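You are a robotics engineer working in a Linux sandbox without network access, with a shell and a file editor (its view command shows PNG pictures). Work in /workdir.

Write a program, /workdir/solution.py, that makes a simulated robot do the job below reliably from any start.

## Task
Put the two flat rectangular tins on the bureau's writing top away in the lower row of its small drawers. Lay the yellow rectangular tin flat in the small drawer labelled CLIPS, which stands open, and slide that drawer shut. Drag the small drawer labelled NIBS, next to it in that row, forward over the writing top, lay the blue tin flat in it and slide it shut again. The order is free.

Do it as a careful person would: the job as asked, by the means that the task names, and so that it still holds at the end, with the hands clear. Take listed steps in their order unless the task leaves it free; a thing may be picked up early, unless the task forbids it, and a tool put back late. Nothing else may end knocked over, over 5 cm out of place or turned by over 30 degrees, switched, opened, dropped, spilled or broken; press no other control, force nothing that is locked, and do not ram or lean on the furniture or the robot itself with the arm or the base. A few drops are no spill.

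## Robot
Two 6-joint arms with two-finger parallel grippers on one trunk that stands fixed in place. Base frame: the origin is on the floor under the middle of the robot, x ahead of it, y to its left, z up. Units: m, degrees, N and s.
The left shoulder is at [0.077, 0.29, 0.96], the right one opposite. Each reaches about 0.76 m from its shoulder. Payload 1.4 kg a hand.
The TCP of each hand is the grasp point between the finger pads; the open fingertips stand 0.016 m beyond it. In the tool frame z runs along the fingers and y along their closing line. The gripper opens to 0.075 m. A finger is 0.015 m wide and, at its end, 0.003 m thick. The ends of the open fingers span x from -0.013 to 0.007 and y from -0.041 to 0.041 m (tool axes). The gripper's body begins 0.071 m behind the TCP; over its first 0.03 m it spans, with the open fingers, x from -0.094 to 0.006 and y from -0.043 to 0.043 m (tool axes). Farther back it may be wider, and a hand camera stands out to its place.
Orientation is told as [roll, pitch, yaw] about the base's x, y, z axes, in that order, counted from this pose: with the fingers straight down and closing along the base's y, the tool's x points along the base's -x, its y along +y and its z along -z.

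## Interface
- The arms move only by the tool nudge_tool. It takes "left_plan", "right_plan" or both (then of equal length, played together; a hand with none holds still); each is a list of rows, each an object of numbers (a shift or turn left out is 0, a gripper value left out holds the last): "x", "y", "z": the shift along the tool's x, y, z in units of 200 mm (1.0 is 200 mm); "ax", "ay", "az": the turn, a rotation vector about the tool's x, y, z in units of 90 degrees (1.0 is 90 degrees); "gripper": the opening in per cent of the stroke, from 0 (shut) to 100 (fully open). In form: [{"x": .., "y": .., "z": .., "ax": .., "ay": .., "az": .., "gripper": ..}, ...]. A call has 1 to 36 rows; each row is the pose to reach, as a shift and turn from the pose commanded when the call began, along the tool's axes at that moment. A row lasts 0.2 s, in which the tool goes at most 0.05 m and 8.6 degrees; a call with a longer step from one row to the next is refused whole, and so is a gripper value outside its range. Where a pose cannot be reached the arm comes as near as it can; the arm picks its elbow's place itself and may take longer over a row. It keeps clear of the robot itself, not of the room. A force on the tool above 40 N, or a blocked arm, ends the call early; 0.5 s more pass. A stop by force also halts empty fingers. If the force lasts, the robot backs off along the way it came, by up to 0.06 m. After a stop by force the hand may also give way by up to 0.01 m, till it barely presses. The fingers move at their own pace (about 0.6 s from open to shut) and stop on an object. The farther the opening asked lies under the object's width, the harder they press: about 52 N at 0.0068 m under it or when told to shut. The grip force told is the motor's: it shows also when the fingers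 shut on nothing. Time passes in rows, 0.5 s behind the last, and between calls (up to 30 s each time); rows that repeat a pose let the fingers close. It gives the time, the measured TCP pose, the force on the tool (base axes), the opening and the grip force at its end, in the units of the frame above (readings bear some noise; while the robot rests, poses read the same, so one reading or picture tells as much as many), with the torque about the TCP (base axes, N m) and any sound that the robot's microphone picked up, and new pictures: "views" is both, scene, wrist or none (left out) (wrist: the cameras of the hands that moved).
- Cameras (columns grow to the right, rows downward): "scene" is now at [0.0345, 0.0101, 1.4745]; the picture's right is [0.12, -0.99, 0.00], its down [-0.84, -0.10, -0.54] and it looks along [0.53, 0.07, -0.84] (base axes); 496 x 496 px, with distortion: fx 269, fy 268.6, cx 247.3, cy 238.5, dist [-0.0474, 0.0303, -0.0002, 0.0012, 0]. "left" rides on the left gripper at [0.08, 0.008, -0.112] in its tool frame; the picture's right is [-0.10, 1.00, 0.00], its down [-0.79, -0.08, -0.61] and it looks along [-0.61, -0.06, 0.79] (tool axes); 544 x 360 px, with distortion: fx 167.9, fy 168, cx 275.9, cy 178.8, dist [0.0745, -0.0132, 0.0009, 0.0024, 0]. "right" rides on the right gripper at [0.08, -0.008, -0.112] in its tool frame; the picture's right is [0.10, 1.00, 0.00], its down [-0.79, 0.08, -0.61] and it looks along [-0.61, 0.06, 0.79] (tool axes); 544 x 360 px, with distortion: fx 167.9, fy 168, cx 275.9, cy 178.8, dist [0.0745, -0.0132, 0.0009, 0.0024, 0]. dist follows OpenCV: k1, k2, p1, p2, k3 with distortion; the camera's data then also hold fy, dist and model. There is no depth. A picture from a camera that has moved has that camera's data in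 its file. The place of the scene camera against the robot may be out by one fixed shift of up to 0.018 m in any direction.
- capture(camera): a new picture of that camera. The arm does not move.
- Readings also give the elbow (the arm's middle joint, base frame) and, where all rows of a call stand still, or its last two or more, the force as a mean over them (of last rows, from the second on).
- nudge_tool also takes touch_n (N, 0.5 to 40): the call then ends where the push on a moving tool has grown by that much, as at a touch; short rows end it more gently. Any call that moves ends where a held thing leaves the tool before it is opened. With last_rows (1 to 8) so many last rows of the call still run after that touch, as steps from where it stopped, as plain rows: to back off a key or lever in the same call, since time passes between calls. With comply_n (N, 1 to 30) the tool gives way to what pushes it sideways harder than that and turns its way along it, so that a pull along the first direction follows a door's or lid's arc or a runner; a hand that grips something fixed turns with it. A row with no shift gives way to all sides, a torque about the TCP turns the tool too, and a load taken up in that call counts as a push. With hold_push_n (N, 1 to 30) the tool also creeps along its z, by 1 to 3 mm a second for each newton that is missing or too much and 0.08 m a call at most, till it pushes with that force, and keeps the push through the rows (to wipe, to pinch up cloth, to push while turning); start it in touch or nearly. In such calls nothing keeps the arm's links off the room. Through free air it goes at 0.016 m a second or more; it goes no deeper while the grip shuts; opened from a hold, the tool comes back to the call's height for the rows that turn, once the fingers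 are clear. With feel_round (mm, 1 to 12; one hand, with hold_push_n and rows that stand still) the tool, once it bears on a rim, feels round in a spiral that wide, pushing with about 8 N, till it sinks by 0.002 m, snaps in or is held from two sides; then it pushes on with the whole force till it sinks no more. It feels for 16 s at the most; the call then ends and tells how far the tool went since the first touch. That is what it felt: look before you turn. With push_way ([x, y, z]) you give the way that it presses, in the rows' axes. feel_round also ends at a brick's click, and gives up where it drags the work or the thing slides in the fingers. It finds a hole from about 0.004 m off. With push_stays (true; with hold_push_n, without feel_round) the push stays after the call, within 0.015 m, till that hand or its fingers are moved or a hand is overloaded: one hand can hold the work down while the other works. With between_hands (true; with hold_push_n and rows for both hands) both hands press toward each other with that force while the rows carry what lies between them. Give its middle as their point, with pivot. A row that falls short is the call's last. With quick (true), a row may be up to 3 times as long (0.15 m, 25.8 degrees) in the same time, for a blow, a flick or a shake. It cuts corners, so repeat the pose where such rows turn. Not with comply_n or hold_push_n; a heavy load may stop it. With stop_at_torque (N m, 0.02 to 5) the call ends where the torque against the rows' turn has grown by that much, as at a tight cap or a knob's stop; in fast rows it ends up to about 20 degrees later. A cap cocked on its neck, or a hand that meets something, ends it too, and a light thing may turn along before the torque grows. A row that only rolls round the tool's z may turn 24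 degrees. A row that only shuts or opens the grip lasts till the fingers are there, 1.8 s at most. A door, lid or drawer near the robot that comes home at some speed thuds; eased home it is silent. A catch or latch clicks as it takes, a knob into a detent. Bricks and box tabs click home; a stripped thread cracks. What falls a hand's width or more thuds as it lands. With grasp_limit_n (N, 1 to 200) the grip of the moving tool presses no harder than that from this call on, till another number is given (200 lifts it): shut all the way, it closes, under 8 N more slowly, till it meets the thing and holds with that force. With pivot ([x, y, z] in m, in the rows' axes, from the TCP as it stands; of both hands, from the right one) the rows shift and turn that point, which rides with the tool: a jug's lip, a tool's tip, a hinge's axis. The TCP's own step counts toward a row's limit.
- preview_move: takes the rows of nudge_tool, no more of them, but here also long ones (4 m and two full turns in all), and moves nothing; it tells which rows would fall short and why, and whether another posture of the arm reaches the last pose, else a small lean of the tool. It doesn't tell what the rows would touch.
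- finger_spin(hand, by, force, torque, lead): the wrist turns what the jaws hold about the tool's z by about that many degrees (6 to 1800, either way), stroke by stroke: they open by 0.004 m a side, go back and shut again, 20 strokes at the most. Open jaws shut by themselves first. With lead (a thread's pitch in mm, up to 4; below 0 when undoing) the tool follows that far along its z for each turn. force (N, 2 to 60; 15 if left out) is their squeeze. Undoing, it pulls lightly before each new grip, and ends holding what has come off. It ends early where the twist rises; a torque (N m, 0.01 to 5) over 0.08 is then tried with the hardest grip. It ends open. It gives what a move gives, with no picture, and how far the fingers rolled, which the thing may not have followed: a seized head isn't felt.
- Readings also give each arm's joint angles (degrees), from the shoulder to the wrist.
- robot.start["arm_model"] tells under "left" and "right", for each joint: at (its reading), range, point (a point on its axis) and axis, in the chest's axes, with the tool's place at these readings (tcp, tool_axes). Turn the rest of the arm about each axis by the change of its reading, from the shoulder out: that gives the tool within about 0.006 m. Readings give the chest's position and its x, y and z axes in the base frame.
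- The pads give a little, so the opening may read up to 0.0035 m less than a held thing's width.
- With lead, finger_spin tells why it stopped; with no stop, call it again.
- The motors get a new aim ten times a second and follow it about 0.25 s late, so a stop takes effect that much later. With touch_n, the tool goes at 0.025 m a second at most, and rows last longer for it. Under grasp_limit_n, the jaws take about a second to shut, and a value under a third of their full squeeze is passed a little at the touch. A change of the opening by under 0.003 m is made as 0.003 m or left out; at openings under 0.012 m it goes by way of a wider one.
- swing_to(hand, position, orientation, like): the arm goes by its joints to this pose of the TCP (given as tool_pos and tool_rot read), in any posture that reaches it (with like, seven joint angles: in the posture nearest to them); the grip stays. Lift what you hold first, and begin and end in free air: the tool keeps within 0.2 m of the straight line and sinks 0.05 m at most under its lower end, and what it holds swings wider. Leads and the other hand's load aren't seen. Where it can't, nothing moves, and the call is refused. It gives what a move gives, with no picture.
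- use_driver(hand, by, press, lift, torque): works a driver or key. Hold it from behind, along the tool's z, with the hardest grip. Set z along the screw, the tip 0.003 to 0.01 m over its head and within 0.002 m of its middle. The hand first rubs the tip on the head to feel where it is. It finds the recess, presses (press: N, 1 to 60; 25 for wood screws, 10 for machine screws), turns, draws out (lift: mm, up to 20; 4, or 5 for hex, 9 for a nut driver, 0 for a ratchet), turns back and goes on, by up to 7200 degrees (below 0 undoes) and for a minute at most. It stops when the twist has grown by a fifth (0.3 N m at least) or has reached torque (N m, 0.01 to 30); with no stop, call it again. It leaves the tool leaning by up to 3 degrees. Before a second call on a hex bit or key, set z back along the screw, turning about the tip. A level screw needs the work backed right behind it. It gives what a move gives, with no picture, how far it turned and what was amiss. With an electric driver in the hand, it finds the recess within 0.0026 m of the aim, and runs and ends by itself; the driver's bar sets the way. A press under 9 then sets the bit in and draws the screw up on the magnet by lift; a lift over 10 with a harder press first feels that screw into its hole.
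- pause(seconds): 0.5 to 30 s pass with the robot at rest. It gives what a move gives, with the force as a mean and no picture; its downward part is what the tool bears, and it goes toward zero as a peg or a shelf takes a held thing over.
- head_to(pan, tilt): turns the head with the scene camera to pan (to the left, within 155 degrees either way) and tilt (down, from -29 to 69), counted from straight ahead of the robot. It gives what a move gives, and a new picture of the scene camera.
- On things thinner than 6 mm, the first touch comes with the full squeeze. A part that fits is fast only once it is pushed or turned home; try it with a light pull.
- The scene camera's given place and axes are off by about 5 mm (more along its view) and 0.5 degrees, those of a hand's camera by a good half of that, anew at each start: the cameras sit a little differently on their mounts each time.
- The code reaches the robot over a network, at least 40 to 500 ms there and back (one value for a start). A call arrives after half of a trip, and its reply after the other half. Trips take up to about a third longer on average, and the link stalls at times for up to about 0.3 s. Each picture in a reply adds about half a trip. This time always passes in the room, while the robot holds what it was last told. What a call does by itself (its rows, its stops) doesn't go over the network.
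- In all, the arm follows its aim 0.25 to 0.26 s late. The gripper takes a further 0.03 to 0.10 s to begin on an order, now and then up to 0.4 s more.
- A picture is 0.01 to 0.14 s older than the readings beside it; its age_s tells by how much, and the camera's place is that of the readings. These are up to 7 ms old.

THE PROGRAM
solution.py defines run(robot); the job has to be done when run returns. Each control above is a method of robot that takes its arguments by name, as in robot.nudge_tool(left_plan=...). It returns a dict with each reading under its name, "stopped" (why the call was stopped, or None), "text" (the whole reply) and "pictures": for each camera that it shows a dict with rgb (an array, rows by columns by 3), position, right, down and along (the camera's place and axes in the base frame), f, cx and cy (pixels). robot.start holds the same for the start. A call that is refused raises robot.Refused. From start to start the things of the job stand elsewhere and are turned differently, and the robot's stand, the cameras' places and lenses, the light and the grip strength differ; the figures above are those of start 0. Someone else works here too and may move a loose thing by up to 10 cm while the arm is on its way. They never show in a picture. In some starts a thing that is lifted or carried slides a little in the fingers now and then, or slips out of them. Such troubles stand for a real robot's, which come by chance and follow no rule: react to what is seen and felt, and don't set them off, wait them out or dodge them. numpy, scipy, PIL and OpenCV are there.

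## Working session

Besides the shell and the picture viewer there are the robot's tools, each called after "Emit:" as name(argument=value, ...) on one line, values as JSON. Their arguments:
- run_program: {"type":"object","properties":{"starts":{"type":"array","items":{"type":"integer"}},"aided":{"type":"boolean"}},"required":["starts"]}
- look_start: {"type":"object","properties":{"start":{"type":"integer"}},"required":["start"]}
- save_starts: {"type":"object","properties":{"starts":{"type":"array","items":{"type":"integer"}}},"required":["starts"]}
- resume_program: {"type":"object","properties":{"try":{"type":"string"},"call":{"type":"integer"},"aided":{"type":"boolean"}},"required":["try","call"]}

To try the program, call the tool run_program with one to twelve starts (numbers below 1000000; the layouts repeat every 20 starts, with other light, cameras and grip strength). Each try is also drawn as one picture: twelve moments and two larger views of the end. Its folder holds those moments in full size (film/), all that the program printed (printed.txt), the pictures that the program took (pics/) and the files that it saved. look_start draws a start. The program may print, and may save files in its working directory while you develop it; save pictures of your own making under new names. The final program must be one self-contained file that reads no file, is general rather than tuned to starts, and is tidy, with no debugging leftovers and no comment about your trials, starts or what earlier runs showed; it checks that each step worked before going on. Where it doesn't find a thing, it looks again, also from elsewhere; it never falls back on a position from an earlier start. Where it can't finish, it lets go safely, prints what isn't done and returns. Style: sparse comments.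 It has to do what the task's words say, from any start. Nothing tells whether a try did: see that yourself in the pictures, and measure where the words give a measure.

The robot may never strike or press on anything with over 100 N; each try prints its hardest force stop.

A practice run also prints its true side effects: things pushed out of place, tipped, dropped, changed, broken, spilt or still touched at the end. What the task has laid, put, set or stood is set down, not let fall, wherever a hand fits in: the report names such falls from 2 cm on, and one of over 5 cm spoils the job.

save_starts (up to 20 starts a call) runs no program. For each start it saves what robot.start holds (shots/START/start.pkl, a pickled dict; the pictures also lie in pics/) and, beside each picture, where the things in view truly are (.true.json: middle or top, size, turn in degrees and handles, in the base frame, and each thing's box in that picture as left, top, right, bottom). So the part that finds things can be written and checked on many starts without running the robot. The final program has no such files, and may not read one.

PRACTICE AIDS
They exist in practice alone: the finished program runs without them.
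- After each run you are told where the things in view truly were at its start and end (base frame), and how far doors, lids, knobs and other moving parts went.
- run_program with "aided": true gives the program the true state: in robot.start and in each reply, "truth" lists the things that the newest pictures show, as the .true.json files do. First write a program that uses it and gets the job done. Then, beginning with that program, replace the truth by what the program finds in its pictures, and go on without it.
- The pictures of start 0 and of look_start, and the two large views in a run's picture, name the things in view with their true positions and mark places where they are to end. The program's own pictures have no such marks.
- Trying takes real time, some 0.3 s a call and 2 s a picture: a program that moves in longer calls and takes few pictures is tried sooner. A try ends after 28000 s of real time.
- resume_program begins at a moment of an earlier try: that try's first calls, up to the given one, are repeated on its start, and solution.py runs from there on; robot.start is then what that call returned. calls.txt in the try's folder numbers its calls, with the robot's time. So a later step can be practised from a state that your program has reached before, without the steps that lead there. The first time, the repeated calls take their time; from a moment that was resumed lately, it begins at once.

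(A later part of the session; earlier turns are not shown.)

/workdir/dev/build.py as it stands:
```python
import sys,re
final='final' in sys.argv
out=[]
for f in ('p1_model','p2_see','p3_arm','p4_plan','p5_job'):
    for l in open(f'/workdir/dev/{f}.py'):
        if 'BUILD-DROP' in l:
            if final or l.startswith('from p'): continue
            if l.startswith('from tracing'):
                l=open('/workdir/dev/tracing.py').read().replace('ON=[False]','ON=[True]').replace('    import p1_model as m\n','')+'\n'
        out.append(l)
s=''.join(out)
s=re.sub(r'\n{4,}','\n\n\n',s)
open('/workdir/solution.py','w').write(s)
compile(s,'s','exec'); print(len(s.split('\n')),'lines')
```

Emit:
run_program(starts=[100,101,102,103,104,105,106,107,108,109])

```text
start 100: the program ran to its end; ended at 385 s after 193 calls; force stops 0; side effects: none; picture: runs/024_start100/film.png
truly, at the start (base frame, m): paper clip tin middle [0.601, 0.007, 0.782], turned -70.0 degrees; pigeon clips top [0.74, 0.086, 0.794], turned 0.0 degrees; clips drawer middle [0.708, 0.086, 0.812], slid to 0.112 (shut 0.0, open 0.112); nibs drawer middle [0.82, -0.064, 0.812], slid to 0.0 (shut 0.0, open 0.112); nib tin middle [0.603, -0.123, 0.782], turned 127.0 degrees; polishing block middle [0.541, -0.33, 0.792], turned -80.0 degrees
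truly, at the end (base frame, m): clips drawer middle [0.82, 0.086, 0.812], slid to -0.0 (shut 0.0, open 0.112); nibs drawer middle [0.82, -0.064, 0.812], slid to -0.0 (shut 0.0, open 0.112); nib tin middle [0.827, -0.093, 0.8], turned 73.0 degrees; polishing block middle [0.541, -0.33, 0.792], turned -80.0 degrees; label pad middle [0.65, 0.5, 0.807], turned 0.0 degrees; beeswax tin middle [0.696, -0.33, 0.787], turned -90.0 degrees
truly, parts that move: clips drawer slides from 0 (shut) to 112 (open) mm: 112 at the start, -0 to 112 on the way, -0 at the end; nibs drawer slides from 0 (shut) to 112 (open) mm: 0 at the start, 0 to 112 on the way, -0 at the end; bills drawer slides from 0 (shut) to 112 (open) mm: 0 at the start, 0 to 0 on the way, 0 at the end; receipts drawer slides from 0 (shut) to 112 (open) mm: 0 at the start, 0 to 0 on the way, 0 at the end; left cookbook cupboard door turns from 0 (shut) to 100 (open) degrees: 0 at the start, 0 to 0 on the way, 0 at the end; recipes drawer slides from 0 (shut) to 112 (open) mm: 0 at the start, 0 to 0 on the way, 0 at the end; top bureau drawer slides from 0 (shut) to 304 (open) mm: 0 at the start, 0 to 0 on the way, 0 at the end; sealing wax drawer slides from 0 (shut) to 112 (open) mm: 0 at the start, 0 to 0 on the way, 0 at the end

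start 101: the program ran to its end; ended at 249 s after 110 calls; force stops 0; side effects: none; picture: runs/024_start101/film.png
truly, at the start (base frame, m): paper clip tin middle [0.404, -0.317, 0.782], turned 58.0 degrees; pigeon clips top [0.549, -0.498, 0.794], turned -45.0 degrees; clips drawer middle [0.526, -0.475, 0.812], slid to 0.112 (shut 0.0, open 0.112); nibs drawer middle [0.5, -0.66, 0.812], slid to 0.0 (shut 0.0, open 0.112); nib tin middle [0.307, -0.492, 0.782], turned -166.0 degrees; receipts drawer middle [0.5, -0.66, 0.897], slid to 0.0 (shut 0.0, open 0.112); polishing block middle [0.159, -0.642, 0.792], turned -125.0 degrees; cakes tin middle [0.606, -0.6, 1.051], turned -139.0 degrees; bills drawer middle [0.606, -0.554, 0.897], slid to 0.0 (shut 0.0, open 0.112); recipes drawer middle [0.394, -0.766, 0.897], slid to 0.0 (shut 0.0, open 0.112); left cookbook cupboard door middle [0.506, -0.56, 1.287], turned to 0.0 degrees (shut 0.0, open 100.0); sealing wax drawer middle [0.394, -0.766, 0.812], slid to 0.0 (shut 0.0, open 0.112); beeswax tin middle [0.224, -0.761, 0.787], turned -135.0 degrees; top bureau drawer middle [0.33, -0.599, 0.648], slid to 0.0 (shut 0.0, open 0.304); mocha cup middle [0.526, -0.657, 1.307], turned 174.0 degrees; right cookbook cupboard door middle [0.292, -0.775, 1.287], turned to 0.0 degrees (shut 0.0, open 100.0)
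truly, at the end (base frame, m): paper clip tin middle [0.608, -0.564, 0.8], turned 45.0 degrees; clips drawer middle [0.606, -0.554, 0.812], slid to -0.0 (shut 0.0, open 0.112); nibs drawer middle [0.5, -0.66, 0.812], slid to -0.0 (shut 0.0, open 0.112); nib tin middle [0.506, -0.709, 0.8], turned -133.0 degrees; pigeon nibs top [0.522, -0.683, 0.794], turned -45.0 degrees; bills drawer middle [0.606, -0.554, 0.897], slid to 0.0 (shut 0.0, open 0.112); left cookbook cupboard door middle [0.506, -0.56, 1.287], turned to 0.0 degrees (shut 0.0, open 100.0); cakes tin middle [0.606, -0.6, 1.051], turned -139.0 degrees; receipts drawer middle [0.5, -0.66, 0.897], slid to 0.0 (shut 0.0, open 0.112); soups tin middle [0.515, -0.687, 1.051], turned -130.0 degrees
truly, parts that move: clips drawer slides from 0 (shut) to 112 (open) mm: 112 at the start, -0 to 112 on the way, -0 at the end; nibs drawer slides from 0 (shut) to 112 (open) mm: 0 at the start, 0 to 112 on the way, -0 at the end; receipts drawer slides from 0 (shut) to 112 (open) mm: 0 at the start, 0 to 0 on the way, 0 at the end; bills drawer slides from 0 (shut) to 112 (open) mm: 0 at the start, 0 to 0 on the way, 0 at the end; recipes drawer slides from 0 (shut) to 112 (open) mm: 0 at the start, 0 to 0 on the way, 0 at the end; left cookbook cupboard door turns from 0 (shut) to 100 (open) degrees: 0 at the start, 0 to 0 on the way, 0 at the end; sealing wax drawer slides from 0 (shut) to 112 (open) mm: 0 at the start, 0 to 0 on the way, 0 at the end; top bureau drawer slides from 0 (shut) to 304 (open) mm: 0 at the start, 0 to 0 on the way, 0 at the end

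start 102: the program ran to its end; ended at 277 s after 117 calls; force stops 1, the hardest at 40 N; side effects: none; picture: runs/024_start102/film.png
truly, at the start (base frame, m): paper clip tin middle [0.532, -0.076, 0.782], turned -108.0 degrees; pigeon clips top [0.74, -0.114, 0.794], turned 0.0 degrees; clips drawer middle [0.708, -0.114, 0.812], slid to 0.112 (shut 0.0, open 0.112); nibs drawer middle [0.82, -0.264, 0.812], slid to 0.0 (shut 0.0, open 0.112); nib tin middle [0.612, -0.243, 0.782], turned -150.0 degrees; polishing block middle [0.55, -0.53, 0.792], turned -80.0 degrees
truly, at the end (base frame, m): paper clip tin middle [0.844, -0.12, 0.8], turned -90.0 degrees; clips drawer middle [0.82, -0.114, 0.812], slid to -0.0 (shut 0.0, open 0.112); nibs drawer middle [0.82, -0.264, 0.812], slid to -0.0 (shut 0.0, open 0.112); label pad middle [0.65, 0.3, 0.807], turned 0.0 degrees; polishing block middle [0.55, -0.53, 0.792], turned -80.0 degrees
truly, parts that move: clips drawer slides from 0 (shut) to 112 (open) mm: 112 at the start, -0 to 112 on the way, -0 at the end; nibs drawer slides from 0 (shut) to 112 (open) mm: 0 at the start, 0 to 112 on the way, -0 at the end; receipts drawer slides from 0 (shut) to 112 (open) mm: 0 at the start, 0 to 0 on the way, 0 at the end; bills drawer slides from 0 (shut) to 112 (open) mm: 0 at the start, 0 to 0 on the way, 0 at the end; recipes drawer slides from 0 (shut) to 112 (open) mm: 0 at the start, 0 to 0 on the way, 0 at the end; top bureau drawer slides from 0 (shut) to 304 (open) mm: 0 at the start, 0 to 0 on the way, 0 at the end; sealing wax drawer slides from 0 (shut) to 112 (open) mm: 0 at the start, 0 to 0 on the way, 0 at the end; left cookbook cupboard door turns from 0 (shut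) to 100 (open) degrees: 0 at the start, 0 to 0 on the way, 0 at the end

start 103: the program ran to its end; ended at 1168 s after 584 calls; force stops 0; side effects: none; picture: runs/024_start103/film.png
truly, at the start (base frame, m): paper clip tin middle [0.513, 0.133, 0.782], turned -138.0 degrees; clips drawer middle [0.708, 0.086, 0.812], slid to 0.112 (shut 0.0, open 0.112); nibs drawer middle [0.82, -0.064, 0.812], slid to 0.0 (shut 0.0, open 0.112); nib tin middle [0.516, 0.013, 0.782], turned 65.0 degrees; polishing block middle [0.566, -0.315, 0.792], turned -80.0 degrees; label pad middle [0.65, 0.5, 0.807], turned 0.0 degrees
truly, at the end (base frame, m): clips drawer middle [0.819, 0.086, 0.812], slid to 0.0012 (shut 0.0, open 0.112); nibs drawer middle [0.82, -0.064, 0.812], slid to 0.0 (shut 0.0, open 0.112); nib tin middle [0.547, 0.124, 0.782], turned 90.0 degrees; polishing block middle [0.566, -0.315, 0.792], turned -80.0 degrees; beeswax tin middle [0.696, -0.33, 0.787], turned -90.0 degrees
truly, parts that move: clips drawer slides from 0 (shut) to 112 (open) mm: 112 at the start, 1.2 to 112 on the way, 1.2 at the end; nibs drawer slides from 0 (shut) to 112 (open) mm: 0 at the start, 0 to 0 on the way, 0 at the end; bills drawer slides from 0 (shut) to 112 (open) mm: 0 at the start, 0 to 0 on the way, 0 at the end; receipts drawer slides from 0 (shut) to 112 (open) mm: 0 at the start, 0 to 0 on the way, 0 at the end; top bureau drawer slides from 0 (shut) to 304 (open) mm: 0 at the start, 0 to 0 on the way, 0 at the end; recipes drawer slides from 0 (shut) to 112 (open) mm: 0 at the start, 0 to 0 on the way, 0 at the end; sealing wax drawer slides from 0 (shut) to 112 (open) mm: 0 at the start, 0 to 0 on the way, 0 at the end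; left cookbook cupboard door turns from 0 (shut) to 100 (open) degrees: 0 at the start, 0 to 0 on the way, 0 at the end
Trouble: the blue tin went wrong too often
Trouble: the blue tin went wrong too often
Not done: the blue tin is not seen lying in the NIBS drawer.

start 104: the program ran to its end; ended at 359 s after 139 calls; force stops 0; side effects: none; picture: runs/024_start104/film.png
truly, at the start (base frame, m): paper clip tin middle [0.601, 0.07, 0.782], turned 77.0 degrees; pigeon clips top [0.74, 0.086, 0.794], turned 0.0 degrees; clips drawer middle [0.708, 0.086, 0.812], slid to 0.112 (shut 0.0, open 0.112); nibs drawer middle [0.82, -0.064, 0.812], slid to 0.0 (shut 0.0, open 0.112); nib tin middle [0.576, -0.091, 0.782], turned 5.0 degrees; polishing block middle [0.536, -0.33, 0.792], turned -80.0 degrees; beeswax tin middle [0.696, -0.33, 0.787], turned -90.0 degrees; top bureau drawer middle [0.657, -0.14, 0.648], slid to 0.0 (shut 0.0, open 0.304)
truly, at the end (base frame, m): clips drawer middle [0.82, 0.086, 0.812], slid to -0.0 (shut 0.0, open 0.112); nibs drawer middle [0.82, -0.064, 0.812], slid to -0.0 (shut 0.0, open 0.112); nib tin middle [0.834, -0.092, 0.8], turned -114.0 degrees; polishing block middle [0.536, -0.33, 0.792], turned -80.0 degrees; beeswax tin middle [0.696, -0.33, 0.787], turned -90.0 degrees; label pad middle [0.65, 0.5, 0.807], turned 0.0 degrees
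truly, parts that move: clips drawer slides from 0 (shut) to 112 (open) mm: 112 at the start, -0 to 112 on the way, -0 at the end; nibs drawer slides from 0 (shut) to 112 (open) mm: 0 at the start, 0 to 108 on the way, -0 at the end; top bureau drawer slides from 0 (shut) to 304 (open) mm: 0 at the start, 0 to 0 on the way, 0 at the end; bills drawer slides from 0 (shut) to 112 (open) mm: 0 at the start, 0 to 0 on the way, 0 at the end; receipts drawer slides from 0 (shut) to 112 (open) mm: 0 at the start, 0 to 0 on the way, 0 at the end; recipes drawer slides from 0 (shut) to 112 (open) mm: 0 at the start, 0 to 0 on the way, 0 at the end; sealing wax drawer slides from 0 (shut) to 112 (open) mm: 0 at the start, 0 to 0 on the way, 0 at the end; left cookbook cupboard door turns from 0 (shut) to 100 (open) degrees: 0 at the start, 0 to 0 on the way, 0 at the end

start 105: the program ran to its end; ended at 289 s after 122 calls; force stops 0; side effects: none; picture: runs/024_start105/film.png
truly, at the start (base frame, m): paper clip tin middle [0.491, 0.087, 0.782], turned -141.0 degrees; pigeon clips top [0.69, 0.036, 0.794], turned 0.0 degrees; clips drawer middle [0.658, 0.036, 0.812], slid to 0.112 (shut 0.0, open 0.112); nibs drawer middle [0.77, -0.114, 0.812], slid to 0.0 (shut 0.0, open 0.112); nib tin middle [0.548, -0.047, 0.782], turned -156.0 degrees; label pad middle [0.6, 0.45, 0.807], turned 0.0 degrees; polishing block middle [0.516, -0.311, 0.792], turned -80.0 degrees; sideboard right drawer middle [0.642, 0.59, 0.705], slid to 0.0 (shut 0.0, open 0.256); top bureau drawer middle [0.607, -0.19, 0.648], slid to 0.0 (shut 0.0, open 0.304)
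truly, at the end (base frame, m): clips drawer middle [0.77, 0.036, 0.812], slid to -0.0 (shut 0.0, open 0.112); nibs drawer middle [0.77, -0.114, 0.812], slid to -0.0 (shut 0.0, open 0.112); nib tin middle [0.78, -0.115, 0.8], turned 91.0 degrees; polishing block middle [0.516, -0.311, 0.792], turned -80.0 degrees; label pad middle [0.6, 0.45, 0.807], turned 0.0 degrees; beeswax tin middle [0.646, -0.38, 0.787], turned -90.0 degrees
truly, parts that move: clips drawer slides from 0 (shut) to 112 (open) mm: 112 at the start, -0 to 112 on the way, -0 at the end; nibs drawer slides from 0 (shut) to 112 (open) mm: 0 at the start, 0 to 112 on the way, -0 at the end; sideboard right drawer slides from 0 (shut) to 256 (open) mm: 0 at the start, 0 to 0 on the way, 0 at the end; top bureau drawer slides from 0 (shut) to 304 (open) mm: 0 at the start, 0 to 0 on the way, 0 at the end; bills drawer slides from 0 (shut) to 112 (open) mm: 0 at the start, 0 to 0 on the way, 0 at the end; receipts drawer slides from 0 (shut) to 112 (open) mm: 0 at the start, 0 to 0 on the way, 0 at the end; recipes drawer slides from 0 (shut) to 112 (open) mm: 0 at the start, 0 to 0 on the way, 0 at the end; sealing wax drawer slides from 0 (shut) to 112 (open) mm: 0 at the start, 0 to 0 on the way, 0 at the end

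start 106: the program ran to its end; ended at 501 s after 282 calls; force stops 0; side effects: none; picture: runs/024_start106/film.png
truly, at the start (base frame, m): paper clip tin middle [0.412, -0.269, 0.782], turned -153.0 degrees; pigeon clips top [0.514, -0.463, 0.794], turned -45.0 degrees; clips drawer middle [0.491, -0.44, 0.812], slid to 0.112 (shut 0.0, open 0.112); nibs drawer middle [0.464, -0.625, 0.812], slid to 0.0 (shut 0.0, open 0.112); nib tin middle [0.231, -0.447, 0.782], turned -59.0 degrees; receipts drawer middle [0.464, -0.625, 0.897], slid to 0.0 (shut 0.0, open 0.112); bills drawer middle [0.57, -0.519, 0.897], slid to 0.0 (shut 0.0, open 0.112); top bureau drawer middle [0.295, -0.563, 0.648], slid to 0.0 (shut 0.0, open 0.304); soups tin middle [0.48, -0.652, 1.051], turned -130.0 degrees; cakes tin middle [0.571, -0.565, 1.051], turned -139.0 degrees; recipes drawer middle [0.358, -0.731, 0.897], slid to 0.0 (shut 0.0, open 0.112); beeswax tin middle [0.188, -0.725, 0.787], turned -135.0 degrees; sealing wax drawer middle [0.358, -0.731, 0.812], slid to 0.0 (shut 0.0, open 0.112); left cookbook cupboard door middle [0.471, -0.525, 1.287], turned to 0.0 degrees (shut 0.0, open 100.0)
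truly, at the end (base frame, m): paper clip tin middle [0.573, -0.53, 0.8], turned -135.0 degrees; pigeon clips top [0.593, -0.542, 0.794], turned -45.0 degrees; clips drawer middle [0.57, -0.519, 0.812], slid to -0.0 (shut 0.0, open 0.112); nibs drawer middle [0.464, -0.625, 0.812], slid to 0.0 (shut 0.0, open 0.112); nib tin middle [0.231, -0.447, 0.782], turned -59.0 degrees; bills drawer middle [0.57, -0.519, 0.897], slid to 0.0 (shut 0.0, open 0.112); cakes tin middle [0.571, -0.565, 1.051], turned -139.0 degrees; left cookbook cupboard door middle [0.471, -0.525, 1.287], turned to 0.0 degrees (shut 0.0, open 100.0); receipts drawer middle [0.464, -0.625, 0.897], slid to 0.0 (shut 0.0, open 0.112); soups tin middle [0.48, -0.652, 1.051], turned -130.0 degrees
truly, parts that move: clips drawer slides from 0 (shut) to 112 (open) mm: 112 at the start, -0 to 112 on the way, -0 at the end; nibs drawer slides from 0 (shut) to 112 (open) mm: 0 at the start, 0 to 0 on the way, 0 at the end; receipts drawer slides from 0 (shut) to 112 (open) mm: 0 at the start, 0 to 0 on the way, 0 at the end; bills drawer slides from 0 (shut) to 112 (open) mm: 0 at the start, 0 to 0 on the way, 0 at the end; top bureau drawer slides from 0 (shut) to 304 (open) mm: 0 at the start, 0 to 0 on the way, 0 at the end; recipes drawer slides from 0 (shut) to 112 (open) mm: 0 at the start, 0 to 0 on the way, 0 at the end; sealing wax drawer slides from 0 (shut) to 112 (open) mm: 0 at the start, 0 to 0 on the way, 0 at the end; left cookbook cupboard door turns from 0 (shut) to 100 (open) degrees: 0 at the start, 0 to 0 on the way, 0 at the end
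Trouble: the blue tin went wrong too often
Trouble: the blue tin went wrong too often
Not done: the blue tin is not seen lying in the NIBS drawer.

start 107: the program ran to its end; ended at 274 s after 114 calls; force stops 0; side effects: none; picture: runs/024_start107/film.png
truly, at the start (base frame, m): paper clip tin middle [0.559, -0.271, 0.782], turned -48.0 degrees; pigeon clips top [0.655, -0.463, 0.794], turned -45.0 degrees; clips drawer middle [0.632, -0.44, 0.812], slid to 0.112 (shut 0.0, open 0.112); nibs drawer middle [0.606, -0.625, 0.812], slid to 0.0 (shut 0.0, open 0.112); nib tin middle [0.442, -0.406, 0.782], turned 120.0 degrees; polishing block middle [0.256, -0.651, 0.792], turned -125.0 degrees; beeswax tin middle [0.33, -0.725, 0.787], turned -135.0 degrees; top bureau drawer middle [0.436, -0.563, 0.648], slid to 0.0 (shut 0.0, open 0.304)
truly, at the end (base frame, m): clips drawer middle [0.712, -0.519, 0.812], slid to -0.0 (shut 0.0, open 0.112); nibs drawer middle [0.606, -0.625, 0.812], slid to -0.0 (shut 0.0, open 0.112); receipts drawer middle [0.606, -0.625, 0.897], slid to 0.0 (shut 0.0, open 0.112); left cookbook cupboard door middle [0.612, -0.525, 1.287], turned to 0.0 degrees (shut 0.0, open 100.0)
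truly, parts that move: clips drawer slides from 0 (shut) to 112 (open) mm: 112 at the start, -0 to 112 on the way, -0 at the end; nibs drawer slides from 0 (shut) to 112 (open) mm: 0 at the start, 0 to 112 on the way, -0 at the end; top bureau drawer slides from 0 (shut) to 304 (open) mm: 0 at the start, 0 to 0 on the way, 0 at the end; receipts drawer slides from 0 (shut) to 112 (open) mm: 0 at the start, 0 to 0 on the way, 0 at the end; left cookbook cupboard door turns from 0 (shut) to 100 (open) degrees: 0 at the start, 0 to 0 on the way, 0 at the end; bills drawer slides from 0 (shut) to 112 (open) mm: 0 at the start, 0 to 0 on the way, 0 at the end; recipes drawer slides from 0 (shut) to 112 (open) mm: 0 at the start, 0 to 0 on the way, 0 at the end; sealing wax drawer slides from 0 (shut) to 112 (open) mm: 0 at the start, 0 to 0 on the way, 0 at the end

start 108: the program ran to its end; ended at 317 s after 156 calls; force stops 0; side effects: none; picture: runs/024_start108/film.png
truly, at the start (base frame, m): paper clip tin middle [0.572, -0.406, 0.782], turned -164.0 degrees; pigeon clips top [0.686, -0.54, 0.794], turned -90.0 degrees; clips drawer middle [0.686, -0.508, 0.812], slid to 0.112 (shut 0.0, open 0.112); nibs drawer middle [0.536, -0.62, 0.812], slid to 0.0 (shut 0.0, open 0.112); nib tin middle [0.538, -0.322, 0.782], turned 115.0 degrees; polishing block middle [0.27, -0.403, 0.792], turned -170.0 degrees; beeswax tin middle [0.27, -0.496, 0.787], turned 180.0 degrees; coins drawer middle [0.236, -0.62, 0.897], slid to 0.0 (shut 0.0, open 0.112); recipes drawer middle [0.386, -0.62, 0.897], slid to 0.0 (shut 0.0, open 0.112); spare keys drawer middle [0.236, -0.62, 0.812], slid to 0.0 (shut 0.0, open 0.112); jams tin middle [0.392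, -0.651, 1.051], turned 178.0 degrees; sealing wax drawer middle [0.386, -0.62, 0.812], slid to 0.0 (shut 0.0, open 0.112); receipts drawer middle [0.536, -0.62, 0.897], slid to 0.0 (shut 0.0, open 0.112); soups tin middle [0.528, -0.65, 1.051], turned -175.0 degrees; top bureau drawer middle [0.46, -0.457, 0.648], slid to 0.0 (shut 0.0, open 0.304); right cookbook cupboard door middle [0.308, -0.554, 1.287], turned to 0.0 degrees (shut 0.0, open 100.0)
truly, at the end (base frame, m): paper clip tin middle [0.69, -0.645, 0.8], turned -159.0 degrees; clips drawer middle [0.686, -0.62, 0.812], slid to -0.0 (shut 0.0, open 0.112); nibs drawer middle [0.536, -0.62, 0.812], slid to -0.0 (shut 0.0, open 0.112); nib tin middle [0.532, -0.628, 0.8], turned 180.0 degrees; polishing block middle [0.27, -0.403, 0.792], turned -170.0 degrees; beeswax tin middle [0.27, -0.496, 0.787], turned 180.0 degrees; recipes drawer middle [0.386, -0.62, 0.897], slid to 0.0 (shut 0.0, open 0.112); jams tin middle [0.392, -0.651, 1.051], turned 178.0 degrees; bread tin middle [0.266, -0.652, 1.051], turned 167.0 degrees; right cookbook cupboard door middle [0.308, -0.554, 1.287], turned to 0.0 degrees (shut 0.0, open 100.0); sealing wax drawer middle [0.386, -0.62, 0.812], slid to 0.0 (shut 0.0, open 0.112); receipts drawer middle [0.536, -0.62, 0.897], slid to 0.0 (shut 0.0, open 0.112); top bureau drawer middle [0.46, -0.457, 0.648], slid to 0.0 (shut 0.0, open 0.304)
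truly, parts that move: clips drawer slides from 0 (shut) to 112 (open) mm: 112 at the start, -0 to 112 on the way, -0 at the end; nibs drawer slides from 0 (shut) to 112 (open) mm: 0 at the start, 0 to 112 on the way, -0 at the end; coins drawer slides from 0 (shut) to 112 (open) mm: 0 at the start, 0 to 0 on the way, 0 at the end; recipes drawer slides from 0 (shut) to 112 (open) mm: 0 at the start, 0 to 0 on the way, 0 at the end; spare keys drawer slides from 0 (shut) to 112 (open) mm: 0 at the start, 0 to 0 on the way, 0 at the end; sealing wax drawer slides from 0 (shut) to 112 (open) mm: 0 at the start, 0 to 0 on the way, 0 at the end; receipts drawer slides from 0 (shut) to 112 (open) mm: 0 at the start, 0 to 0 on the way, 0 at the end; top bureau drawer slides from 0 (shut) to 304 (open) mm: 0 at the start, 0 to 0 on the way, 0 at the end

start 109: the program ran to its end; ended at 258 s after 118 calls; force stops 0; side effects: none; picture: runs/024_start109/film.png
truly, at the start (base frame, m): paper clip tin middle [0.468, 0.198, 0.782], turned -38.0 degrees; pigeon clips top [0.69, 0.136, 0.794], turned 0.0 degrees; clips drawer middle [0.658, 0.136, 0.812], slid to 0.112 (shut 0.0, open 0.112); nibs drawer middle [0.77, -0.014, 0.812], slid to 0.0 (shut 0.0, open 0.112); nib tin middle [0.553, 0.077, 0.782], turned -86.0 degrees; polishing block middle [0.516, -0.257, 0.792], turned -80.0 degrees
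truly, at the end (base frame, m): clips drawer middle [0.77, 0.136, 0.812], slid to -0.0 (shut 0.0, open 0.112); nibs drawer middle [0.77, -0.014, 0.812], slid to -0.0 (shut 0.0, open 0.112); pigeon nibs top [0.803, -0.014, 0.794], turned 0.0 degrees; polishing block middle [0.516, -0.257, 0.792], turned -80.0 degrees; beeswax tin middle [0.646, -0.28, 0.787], turned -90.0 degrees; label pad middle [0.6, 0.55, 0.807], turned 0.0 degrees
truly, parts that move: clips drawer slides from 0 (shut) to 112 (open) mm: 112 at the start, -0 to 112 on the way, -0 at the end; nibs drawer slides from 0 (shut) to 112 (open) mm: 0 at the start, 0 to 112 on the way, -0 at the end; receipts drawer slides from 0 (shut) to 112 (open) mm: 0 at the start, 0 to 0 on the way, 0 at the end; bills drawer slides from 0 (shut) to 112 (open) mm: 0 at the start, 0 to 0 on the way, 0 at the end; recipes drawer slides from 0 (shut) to 112 (open) mm: 0 at the start, 0 to 0 on the way, 0 at the end; top bureau drawer slides from 0 (shut) to 304 (open) mm: 0 at the start, 0 to 0 on the way, 0 at the end; sealing wax drawer slides from 0 (shut) to 112 (open) mm: 0 at the start, 0 to 0 on the way, 0 at the end; left cookbook cupboard door turns from 0 (shut) to 100 (open) degrees: 0 at the start, 0 to 0 on the way, 0 at the end
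```

View /workdir/runs/024_start103/film.png

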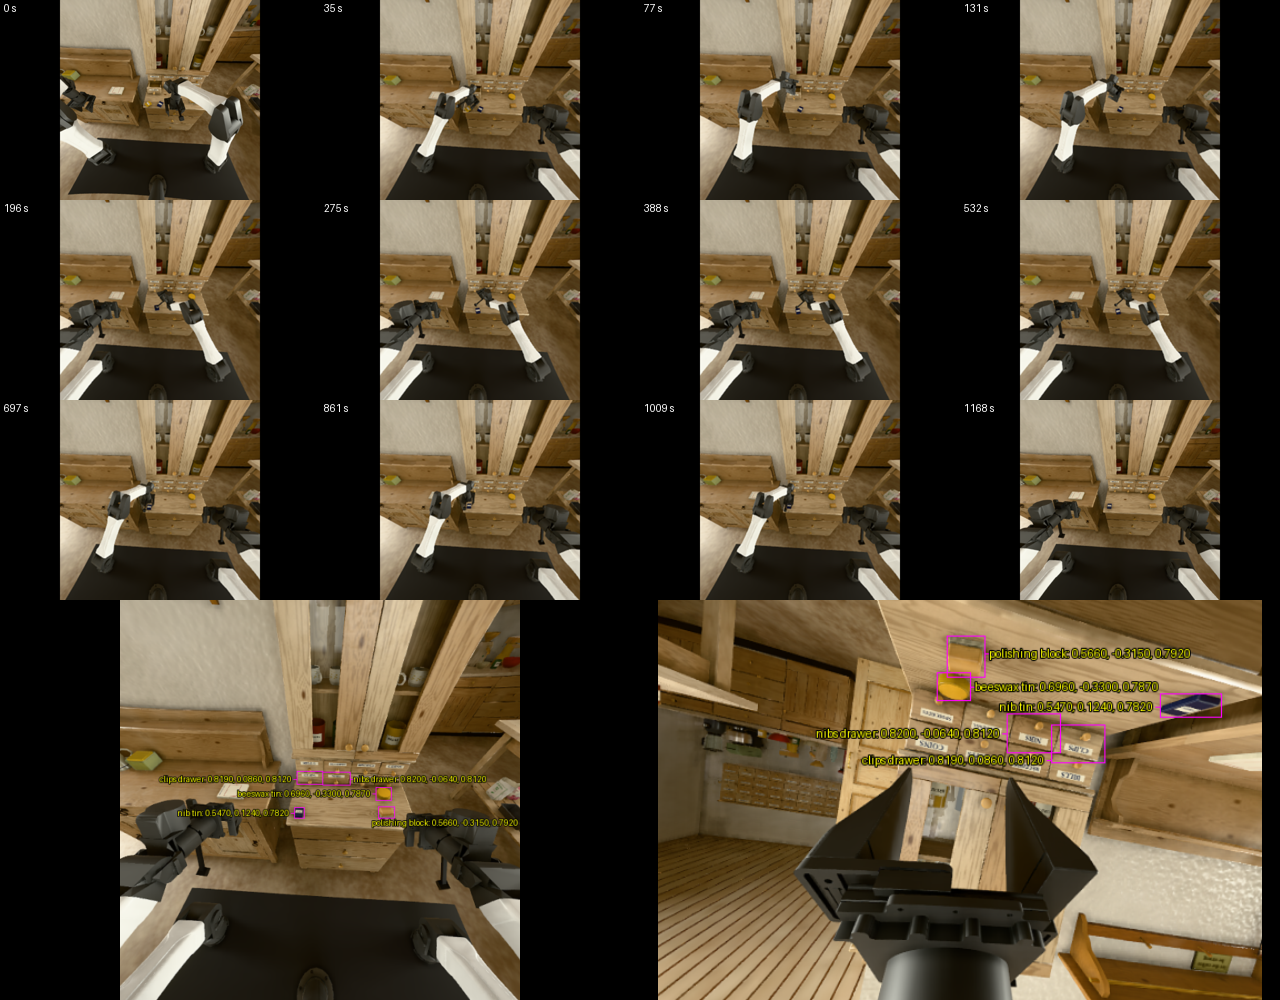

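View /workdir/runs/024_start106/film.png

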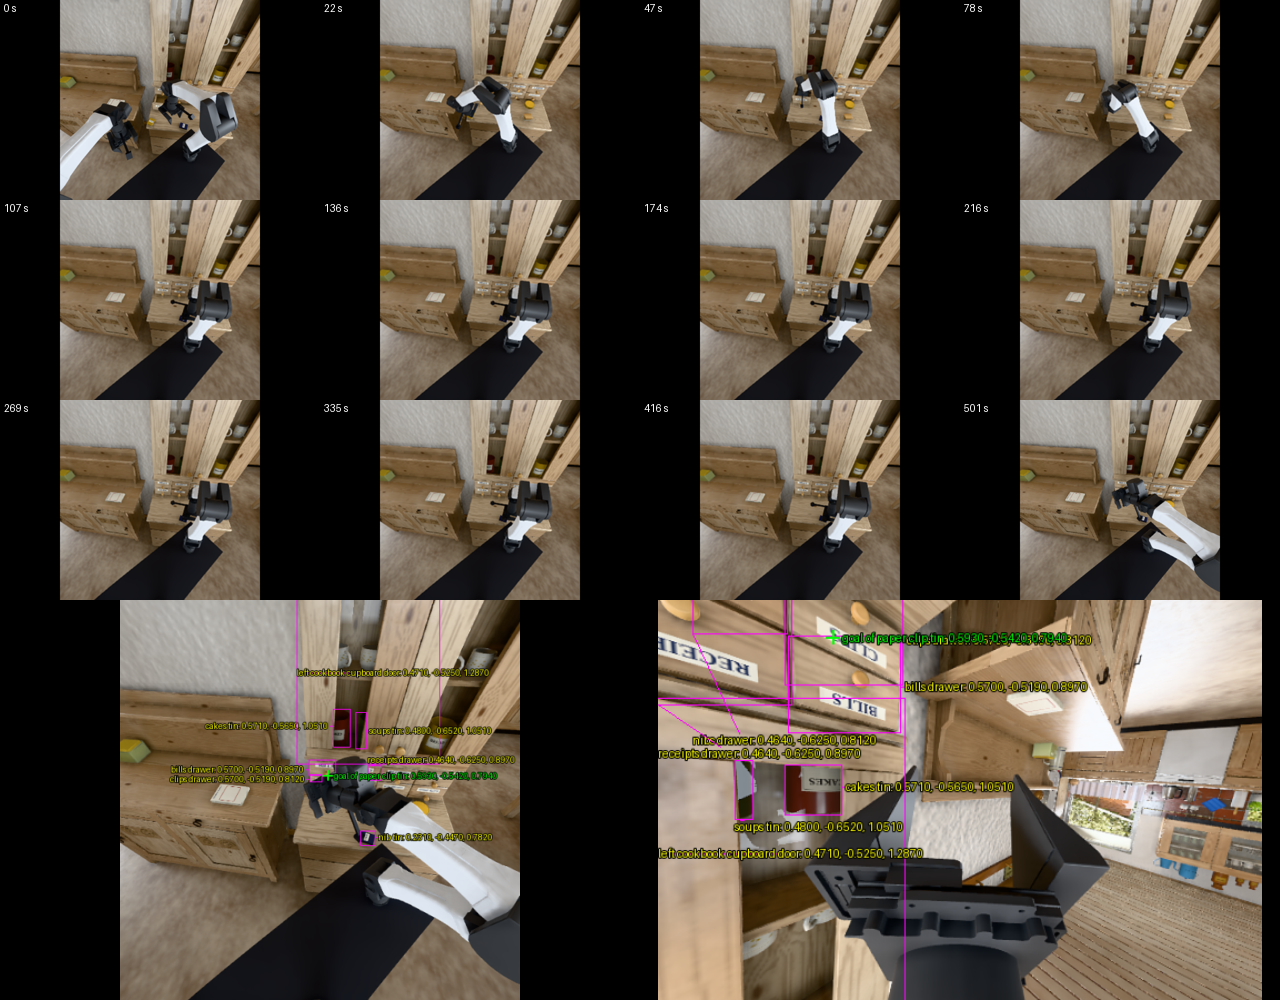

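```bash
cd /workdir/runs; awk '{printf "%s:%s:%s ", $1,$2,substr($4,1,3)}' 024_start106/calls.txt | cut -c1-2600; echo; ls 024_start106/pics/*.png | xargs -n1 basename | tr '\n' ' '; echo; echo; awk '{printf "%s:%s:%s ", $1,$2,substr($4,1,3)}' 024_start103/calls.txt | cut -c1-3000; echo; ls 024_start103/pics/*.png | xargs -n1 basename | tr '\n' ' ' | cut -c1-1200
```

```text
1:4.9:nud 2:8.7:nud 3:10.1:hea 4:15.3:nud 5:15.6:cap 6:21.9:nud 7:22.2:cap 8:25.2:nud 9:25.6:cap 10:28.3:nud 11:28.6:cap 12:30.9:nud 13:33.3:nud 14:33.6:cap 15:39.9:nud 16:40.1:cap 17:43.8:nud 18:44.1:cap 19:47.3:nud 20:48.5:nud 21:51.9:nud 22:58.8:nud 23:59.2:cap 24:66.8:nud 25:67.1:cap 26:70.0:nud 27:72.6:nud 28:75.2:nud 29:77.8:nud 30:80.4:nud 31:83.5:nud 32:84.5:swi 33:86.2:nud 34:88.7:nud 35:88.9:cap 36:95.1:nud 37:95.3:cap 38:99.2:nud 39:99.5:cap 40:107.3:nud 41:107.6:cap 42:109.7:nud 43:110.7:swi 44:111.8:nud 45:114.2:nud 46:117.0:nud 47:117.3:cap 48:119.6:nud 49:120.5:swi 50:121.5:nud 51:123.9:nud 52:126.8:nud 53:127.0:cap 54:129.4:nud 55:130.3:swi 56:131.3:nud 57:133.7:nud 58:136.4:nud 59:136.7:cap 60:138.7:nud 61:139.8:swi 62:140.8:nud 63:143.2:nud 64:146.0:nud 65:146.3:cap 66:148.4:nud 67:149.3:swi 68:150.3:nud 69:152.7:nud 70:155.4:nud 71:155.7:cap 72:157.7:nud 73:158.7:swi 74:159.7:nud 75:162.0:nud 76:164.7:nud 77:165.0:cap 78:167.1:nud 79:168.0:swi 80:169.0:nud 81:171.4:nud 82:174.3:nud 83:174.5:cap 84:176.6:nud 85:177.6:swi 86:178.5:nud 87:180.9:nud 88:183.6:nud 89:183.8:cap 90:185.9:nud 91:186.8:swi 92:187.8:nud 93:190.2:nud 94:193.1:nud 95:193.3:cap 96:195.4:nud 97:196.4:swi 98:197.4:nud 99:199.8:nud 100:202.6:nud 101:202.9:cap 102:205.0:nud 103:206.0:swi 104:206.9:nud 105:209.3:nud 106:212.1:nud 107:212.4:cap 108:214.5:nud 109:215.4:swi 110:216.4:nud 111:218.8:nud 112:221.6:nud 113:221.8:cap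 114:223.9:nud 115:224.8:swi 116:225.8:nud 117:228.3:nud 118:231.1:nud 119:231.3:cap 120:233.4:nud 121:234.4:swi 122:235.4:nud 123:237.7:nud 124:240.6:nud 125:240.9:cap 126:242.9:nud 127:243.9:swi 128:244.9:nud 129:247.4:nud 130:250.0:nud 131:250.3:cap 132:252.3:nud 133:253.3:swi 134:254.3:nud 135:256.7:nud 136:259.6:nud 137:259.8:cap 138:261.9:nud 139:262.9:swi 140:263.9:nud 141:266.3:nud 142:269.0:nud 143:269.3:cap 144:271.3:nud 145:272.3:swi 146:273.3:nud 147:275.7:nud 148:278.4:nud 149:278.7:cap 150:280.7:nud 151:281.6:swi 152:282.6:nud 153:285.1:nud 154:287.9:nud 155:288.1:cap 156:290.3:nud 157:291.2:swi 158:292.2:nud 159:294.6:nud 160:300.1:nud 161:300.4:cap 162:307.0:nud 163:307.3:cap 164:309.4:nud 165:310.3:swi 166:311.3:nud 167:313.7:nud 168:316.5:nud 169:316.8:cap 170:318.8:nud 171:319.8:swi 172:320.7:nud 173:323.1:nud 174:325.9:nud 175:326.1:cap 176:328.2:nud 177:329.2:swi 178:330.2:nud 179:332.6:nud 180:335.4:nud 181:335.7:cap 182:337.8:nud 183:338.8:swi 184:339.8:nud 185:342.1:nud 186:345.0:nud 187:345.3:cap 188:347.3:nud 189:348.3:swi 190:349.3:nud 191:351.7:nud 192:354.4:nud 193:354.7:cap 194:356.8:nud 195:357.8:swi 196:358.7:nud 197:3

000_left.png 000_right.png 000_scene.png 004_scene.png 007_right.png 010_right.png 012_right.png 015_right.png 019_right.png 022_right.png 024_right.png 031_right.png 034_right.png 048_right.png 051_right.png 053_right.png 056_right.png 063_right.png 070_right.png 078_right.png 085_right.png 092_right.png 099_right.png 106_right.png 113_right.png 119_right.png 126_right.png 133_right.png 140_right.png 147_right.png 154_right.png 160_right.png 167_right.png 174_right.png 180_right.png 187_right.png 194_right.png 196_right.png 203_right.png 209_right.png 216_right.png 222_right.png 229_right.png 235_right.png 242_right.png 248_right.png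 254_right.png 261_right.png 267_right.png 274_right.png 280_right.png 287_right.png 293_right.png 299_right.png 306_right.png 312_right.png 318_right.png 

1:4.2:nud 2:8.3:nud 3:9.8:hea 4:16.2:nud 5:16.6:cap 6:23.6:nud 7:24.0:cap 8:27.0:nud 9:28.8:nud 10:29.2:cap 11:31.8:nud 12:33.5:nud 13:35.3:nud 14:37.0:nud 15:37.4:cap 16:39.7:nud 17:42.3:nud 18:42.7:cap 19:49.8:nud 20:50.3:cap 21:53.6:nud 22:54.1:cap 23:56.5:nud 24:59.6:nud 25:60.0:cap 26:65.2:nud 27:66.6:nud 28:71.2:nud 29:76.8:nud 30:77.2:cap 31:83.3:nud 32:83.8:cap 33:85.4:pau 34:85.9:cap 35:87.5:pau 36:88.0:cap 37:89.8:pau 38:92.7:nud 39:95.7:nud 40:98.7:nud 41:101.9:nud 42:105.2:nud 43:107.1:nud 44:108.2:swi 45:110.2:nud 46:113.3:nud 47:113.8:cap 48:115.5:pau 49:115.9:cap 50:117.6:pau 51:118.0:cap 52:119.6:pau 53:124.9:nud 54:125.3:cap 55:128.9:nud 56:129.3:cap 57:131.1:pau 58:131.5:cap 59:133.1:pau 60:133.5:cap 61:135.1:pau 62:143.8:nud 63:144.3:cap 64:147.4:nud 65:149.2:nud 66:149.7:cap 67:152.6:nud 68:154.4:nud 69:156.1:nud 70:156.5:cap 71:159.2:nud 72:161.7:nud 73:162.2:cap 74:166.2:nud 75:166.7:cap 76:169.8:nud 77:171.5:nud 78:172.9:nud 79:175.6:nud 80:176.1:cap 81:183.3:nud 82:188.8:nud 83:189.2:cap 84:196.1:nud 85:196.5:cap 86:199.9:nud 87:200.3:cap 88:203.8:nud 89:205.5:nud 90:207.7:nud 91:209.2:nud 92:212.4:nud 93:215.2:nud 94:215.7:cap 95:219.1:nud 96:219.5:cap 97:223.1:nud 98:225.1:nud 99:226.5:nud 100:229.6:nud 101:232.1:nud 102:232.5:cap 103:235.8:nud 104:236.2:cap 105:239.7:nud 106:242.1:nud 107:243.7:nud 108:246.8:nud 109:249.4:nud 110:249.8:cap 111:253.1:nud 112:253.6:cap 113:257.1:nud 114:259.1:nud 115:260.4:nud 116:263.5:nud 117:266.0:nud 118:266.4:cap 119:269.7:nud 120:270.1:cap 121:273.6:nud 122:275.4:nud 123:277.6:nud 124:279.0:nud 125:282.2:nud 126:284.8:nud 127:285.2:cap 128:288.6:nud 129:289.0:cap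 130:292.5:nud 131:294.3:nud 132:296.2:nud 133:297.8:nud 134:300.9:nud 135:303.5:nud 136:304.0:cap 137:307.3:nud 138:307.8:cap 139:311.4:nud 140:313.5:nud 141:315.2:nud 142:318.4:nud 143:320.9:nud 144:321.4:cap 145:324.7:nud 146:325.1:cap 147:328.8:nud 148:330.7:nud 149:332.1:nud 150:335.2:nud 151:337.8:nud 152:338.2:cap 153:341.7:nud 154:342.1:cap 155:345.7:nud 156:347.6:nud 157:349.1:nud 158:352.3:nud 159:354.8:nud 160:355.2:cap 161:358.6:nud 162:359.1:cap 163:362.5:nud 164:364.6:nud 165:366.1:nud 166:369.2:nud 167:371.7:nud 168:372.3:cap 169:375.6:nud 170:376.0:cap 171:379.6:nud 172:381.5:nud 173:383.4:nud 174:384.9:nud 175:388.0:nud 176:390.6:nud 177:391.1:cap 178:394.4:nud 179:394.9:cap 180:398.3:nud 181:400.0:nud 182:402.1:nud 183:403.6:nud 184:406.7:nud 185:409.3:nud 186:409.7:cap 187:413.1:nud 188:413.5:cap 189:417.0:nud 190:418.8:nud 191:420.7:nud 192:422.0:nud 193:425.1:nud 194:427.6:nud 195:428.0:cap 196:431.4:nud 197:431.9:cap 198:435.5:nud 199:437.3:nud 200:439.2:nud 201:440.8:nud 202:443.9:nud 203:446.5:nud 204:446.9:cap 205:450.3:nud 206:450.7:cap 207:454.1:nud 208:456.1:nud 209:457.6:nud 210:460.8:nud 211:463.3:nud 212:463.7:cap 213:467.0:nud 214:467.4:cap 215:470.9:nud 216:472.8:nud 217:474.8:nud 218:476.1:nud 219:479.3:nud 220:481.8:nud 221:482.2:cap 222:485.6:nud 223:486.1:cap 224:489.6:nud 225:491.4:nud 2

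000_left.png 000_right.png 000_scene.png 004_scene.png 007_left.png 010_left.png 014_left.png 020_left.png 024_left.png 027_left.png 029_left.png 033_left.png 041_left.png 044_left.png 046_left.png 048_left.png 063_left.png 066_left.png 068_left.png 072_left.png 074_left.png 076_left.png 079_left.png 083_left.png 086_left.png 091_left.png 095_left.png 097_left.png 103_left.png 107_right.png 110_right.png 112_right.png 120_right.png 123_right.png 130_right.png 132_right.png 139_right.png 141_right.png 148_right.png 150_right.png 158_right.png 160_right.png 168_right.png 170_right.png 177_right.png 179_right.png 186_right.png 188_right.png 195_right.png 197_right.png 204_right.png 206_right.png 214_right.png 216_right.png 224_right.png 226_right.png 233_right.png 236_right.png 243_right.png 245_right.png 252_right.png 254_right.png 262_right.png 264_right.png 271_right.png 273_right.png 281_right.png 283_right.png 292_right.png 294_right.png 297_right.png 303_right.png 306_right.png 308_right.png 312_right.png 316_left.png 320_left.png 322_left.png 325_left.png 328_left.png 331_left.png 335_left.png 337_left.png 340_left.png 343_left.png 346_left.png 348_left.png 353_left.png 355_lef
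```

```bash
cd /workdir/dev && python3 build.py
```

```text
1571 lines
```

Emit:
run_program(starts=[106,102,103])

```text
start 106: the program ran to its end; ended at 238 s after 96 calls; force stops 0; side effects: none; picture: runs/025_start106/film.png
truly, at the start (base frame, m): paper clip tin middle [0.412, -0.269, 0.782], turned -153.0 degrees; pigeon clips top [0.514, -0.463, 0.794], turned -45.0 degrees; clips drawer middle [0.491, -0.44, 0.812], slid to 0.112 (shut 0.0, open 0.112); nibs drawer middle [0.464, -0.625, 0.812], slid to 0.0 (shut 0.0, open 0.112); nib tin middle [0.231, -0.447, 0.782], turned -59.0 degrees; receipts drawer middle [0.464, -0.625, 0.897], slid to 0.0 (shut 0.0, open 0.112); bills drawer middle [0.57, -0.519, 0.897], slid to 0.0 (shut 0.0, open 0.112); top bureau drawer middle [0.295, -0.563, 0.648], slid to 0.0 (shut 0.0, open 0.304); soups tin middle [0.48, -0.652, 1.051], turned -130.0 degrees; cakes tin middle [0.571, -0.565, 1.051], turned -139.0 degrees; recipes drawer middle [0.358, -0.731, 0.897], slid to 0.0 (shut 0.0, open 0.112); beeswax tin middle [0.188, -0.725, 0.787], turned -135.0 degrees; sealing wax drawer middle [0.358, -0.731, 0.812], slid to 0.0 (shut 0.0, open 0.112); left cookbook cupboard door middle [0.471, -0.525, 1.287], turned to 0.0 degrees (shut 0.0, open 100.0)
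truly, at the end (base frame, m): paper clip tin middle [0.577, -0.526, 0.8], turned -133.0 degrees; pigeon clips top [0.593, -0.542, 0.794], turned -45.0 degrees; clips drawer middle [0.57, -0.519, 0.812], slid to -0.0 (shut 0.0, open 0.112); nibs drawer middle [0.464, -0.625, 0.812], slid to -0.0 (shut 0.0, open 0.112); nib tin middle [0.477, -0.626, 0.8], turned 45.0 degrees; bills drawer middle [0.57, -0.519, 0.897], slid to 0.0 (shut 0.0, open 0.112); cakes tin middle [0.571, -0.565, 1.051], turned -139.0 degrees; left cookbook cupboard door middle [0.471, -0.525, 1.287], turned to 0.0 degrees (shut 0.0, open 100.0); receipts drawer middle [0.464, -0.625, 0.897], slid to 0.0 (shut 0.0, open 0.112); soups tin middle [0.48, -0.652, 1.051], turned -130.0 degrees; mocha cup middle [0.563, -0.554, 1.307], turned 174.0 degrees
truly, parts that move: clips drawer slides from 0 (shut) to 112 (open) mm: 112 at the start, -0 to 112 on the way, -0 at the end; nibs drawer slides from 0 (shut) to 112 (open) mm: 0 at the start, 0 to 112 on the way, -0 at the end; receipts drawer slides from 0 (shut) to 112 (open) mm: 0 at the start, 0 to 0 on the way, 0 at the end; bills drawer slides from 0 (shut) to 112 (open) mm: 0 at the start, 0 to 0 on the way, 0 at the end; top bureau drawer slides from 0 (shut) to 304 (open) mm: 0 at the start, 0 to 0 on the way, 0 at the end; recipes drawer slides from 0 (shut) to 112 (open) mm: 0 at the start, 0 to 0 on the way, 0 at the end; sealing wax drawer slides from 0 (shut) to 112 (open) mm: 0 at the start, 0 to 0 on the way, 0 at the end; left cookbook cupboard door turns from 0 (shut) to 100 (open) degrees: 0 at the start, 0 to 0 on the way, 0 at the end

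start 102: the program ran to its end; ended at 266 s after 119 calls; force stops 0; side effects: none; picture: runs/025_start102/film.png
truly, at the start (base frame, m): paper clip tin middle [0.532, -0.076, 0.782], turned -108.0 degrees; pigeon clips top [0.74, -0.114, 0.794], turned 0.0 degrees; clips drawer middle [0.708, -0.114, 0.812], slid to 0.112 (shut 0.0, open 0.112); nibs drawer middle [0.82, -0.264, 0.812], slid to 0.0 (shut 0.0, open 0.112); nib tin middle [0.612, -0.243, 0.782], turned -150.0 degrees; polishing block middle [0.55, -0.53, 0.792], turned -80.0 degrees
truly, at the end (base frame, m): paper clip tin middle [0.845, -0.121, 0.8], turned -90.0 degrees; clips drawer middle [0.82, -0.114, 0.812], slid to -0.0 (shut 0.0, open 0.112); nibs drawer middle [0.82, -0.264, 0.812], slid to -0.0 (shut 0.0, open 0.112); label pad middle [0.65, 0.3, 0.807], turned 0.0 degrees; polishing block middle [0.55, -0.53, 0.792], turned -80.0 degrees
truly, parts that move: clips drawer slides from 0 (shut) to 112 (open) mm: 112 at the start, -0 to 112 on the way, -0 at the end; nibs drawer slides from 0 (shut) to 112 (open) mm: 0 at the start, 0 to 112 on the way, -0 at the end; receipts drawer slides from 0 (shut) to 112 (open) mm: 0 at the start, 0 to 0 on the way, 0 at the end; bills drawer slides from 0 (shut) to 112 (open) mm: 0 at the start, 0 to 0 on the way, 0 at the end; recipes drawer slides from 0 (shut) to 112 (open) mm: 0 at the start, 0 to 0 on the way, 0 at the end; top bureau drawer slides from 0 (shut) to 304 (open) mm: 0 at the start, 0 to 0 on the way, 0 at the end; sealing wax drawer slides from 0 (shut) to 112 (open) mm: 0 at the start, 0 to 0 on the way, 0 at the end; left cookbook cupboard door turns from 0 (shut) to 100 (open) degrees: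 0 at the start, 0 to 0 on the way, 0 at the end

start 103: the program ran to its end; ended at 965 s after 442 calls; force stops 0; side effects: none; picture: runs/025_start103/film.png
truly, at the start (base frame, m): paper clip tin middle [0.513, 0.133, 0.782], turned -138.0 degrees; clips drawer middle [0.708, 0.086, 0.812], slid to 0.112 (shut 0.0, open 0.112); nibs drawer middle [0.82, -0.064, 0.812], slid to 0.0 (shut 0.0, open 0.112); nib tin middle [0.516, 0.013, 0.782], turned 65.0 degrees; polishing block middle [0.566, -0.315, 0.792], turned -80.0 degrees; label pad middle [0.65, 0.5, 0.807], turned 0.0 degrees
truly, at the end (base frame, m): clips drawer middle [0.82, 0.086, 0.812], slid to 0.0002 (shut 0.0, open 0.112); nibs drawer middle [0.82, -0.064, 0.812], slid to 0.0 (shut 0.0, open 0.112); nib tin middle [0.493, 0.164, 0.782], turned 141.0 degrees; polishing block middle [0.566, -0.315, 0.792], turned -80.0 degrees; beeswax tin middle [0.696, -0.33, 0.787], turned -90.0 degrees
truly, parts that move: clips drawer slides from 0 (shut) to 112 (open) mm: 112 at the start, 0.2 to 112 on the way, 0.2 at the end; nibs drawer slides from 0 (shut) to 112 (open) mm: 0 at the start, 0 to 0 on the way, 0 at the end; bills drawer slides from 0 (shut) to 112 (open) mm: 0 at the start, 0 to 0 on the way, 0 at the end; receipts drawer slides from 0 (shut) to 112 (open) mm: 0 at the start, 0 to 0 on the way, 0 at the end; top bureau drawer slides from 0 (shut) to 304 (open) mm: 0 at the start, 0 to 0 on the way, 0 at the end; recipes drawer slides from 0 (shut) to 112 (open) mm: 0 at the start, 0 to 0 on the way, 0 at the end; sealing wax drawer slides from 0 (shut) to 112 (open) mm: 0 at the start, 0 to 0 on the way, 0 at the end; left cookbook cupboard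 door turns from 0 (shut) to 100 (open) degrees: 0 at the start, 0 to 0 on the way, 0 at the end
Trouble: the blue tin went wrong too often
Trouble: the blue tin went wrong too often
Not done: the blue tin is not seen lying in the NIBS drawer.
```

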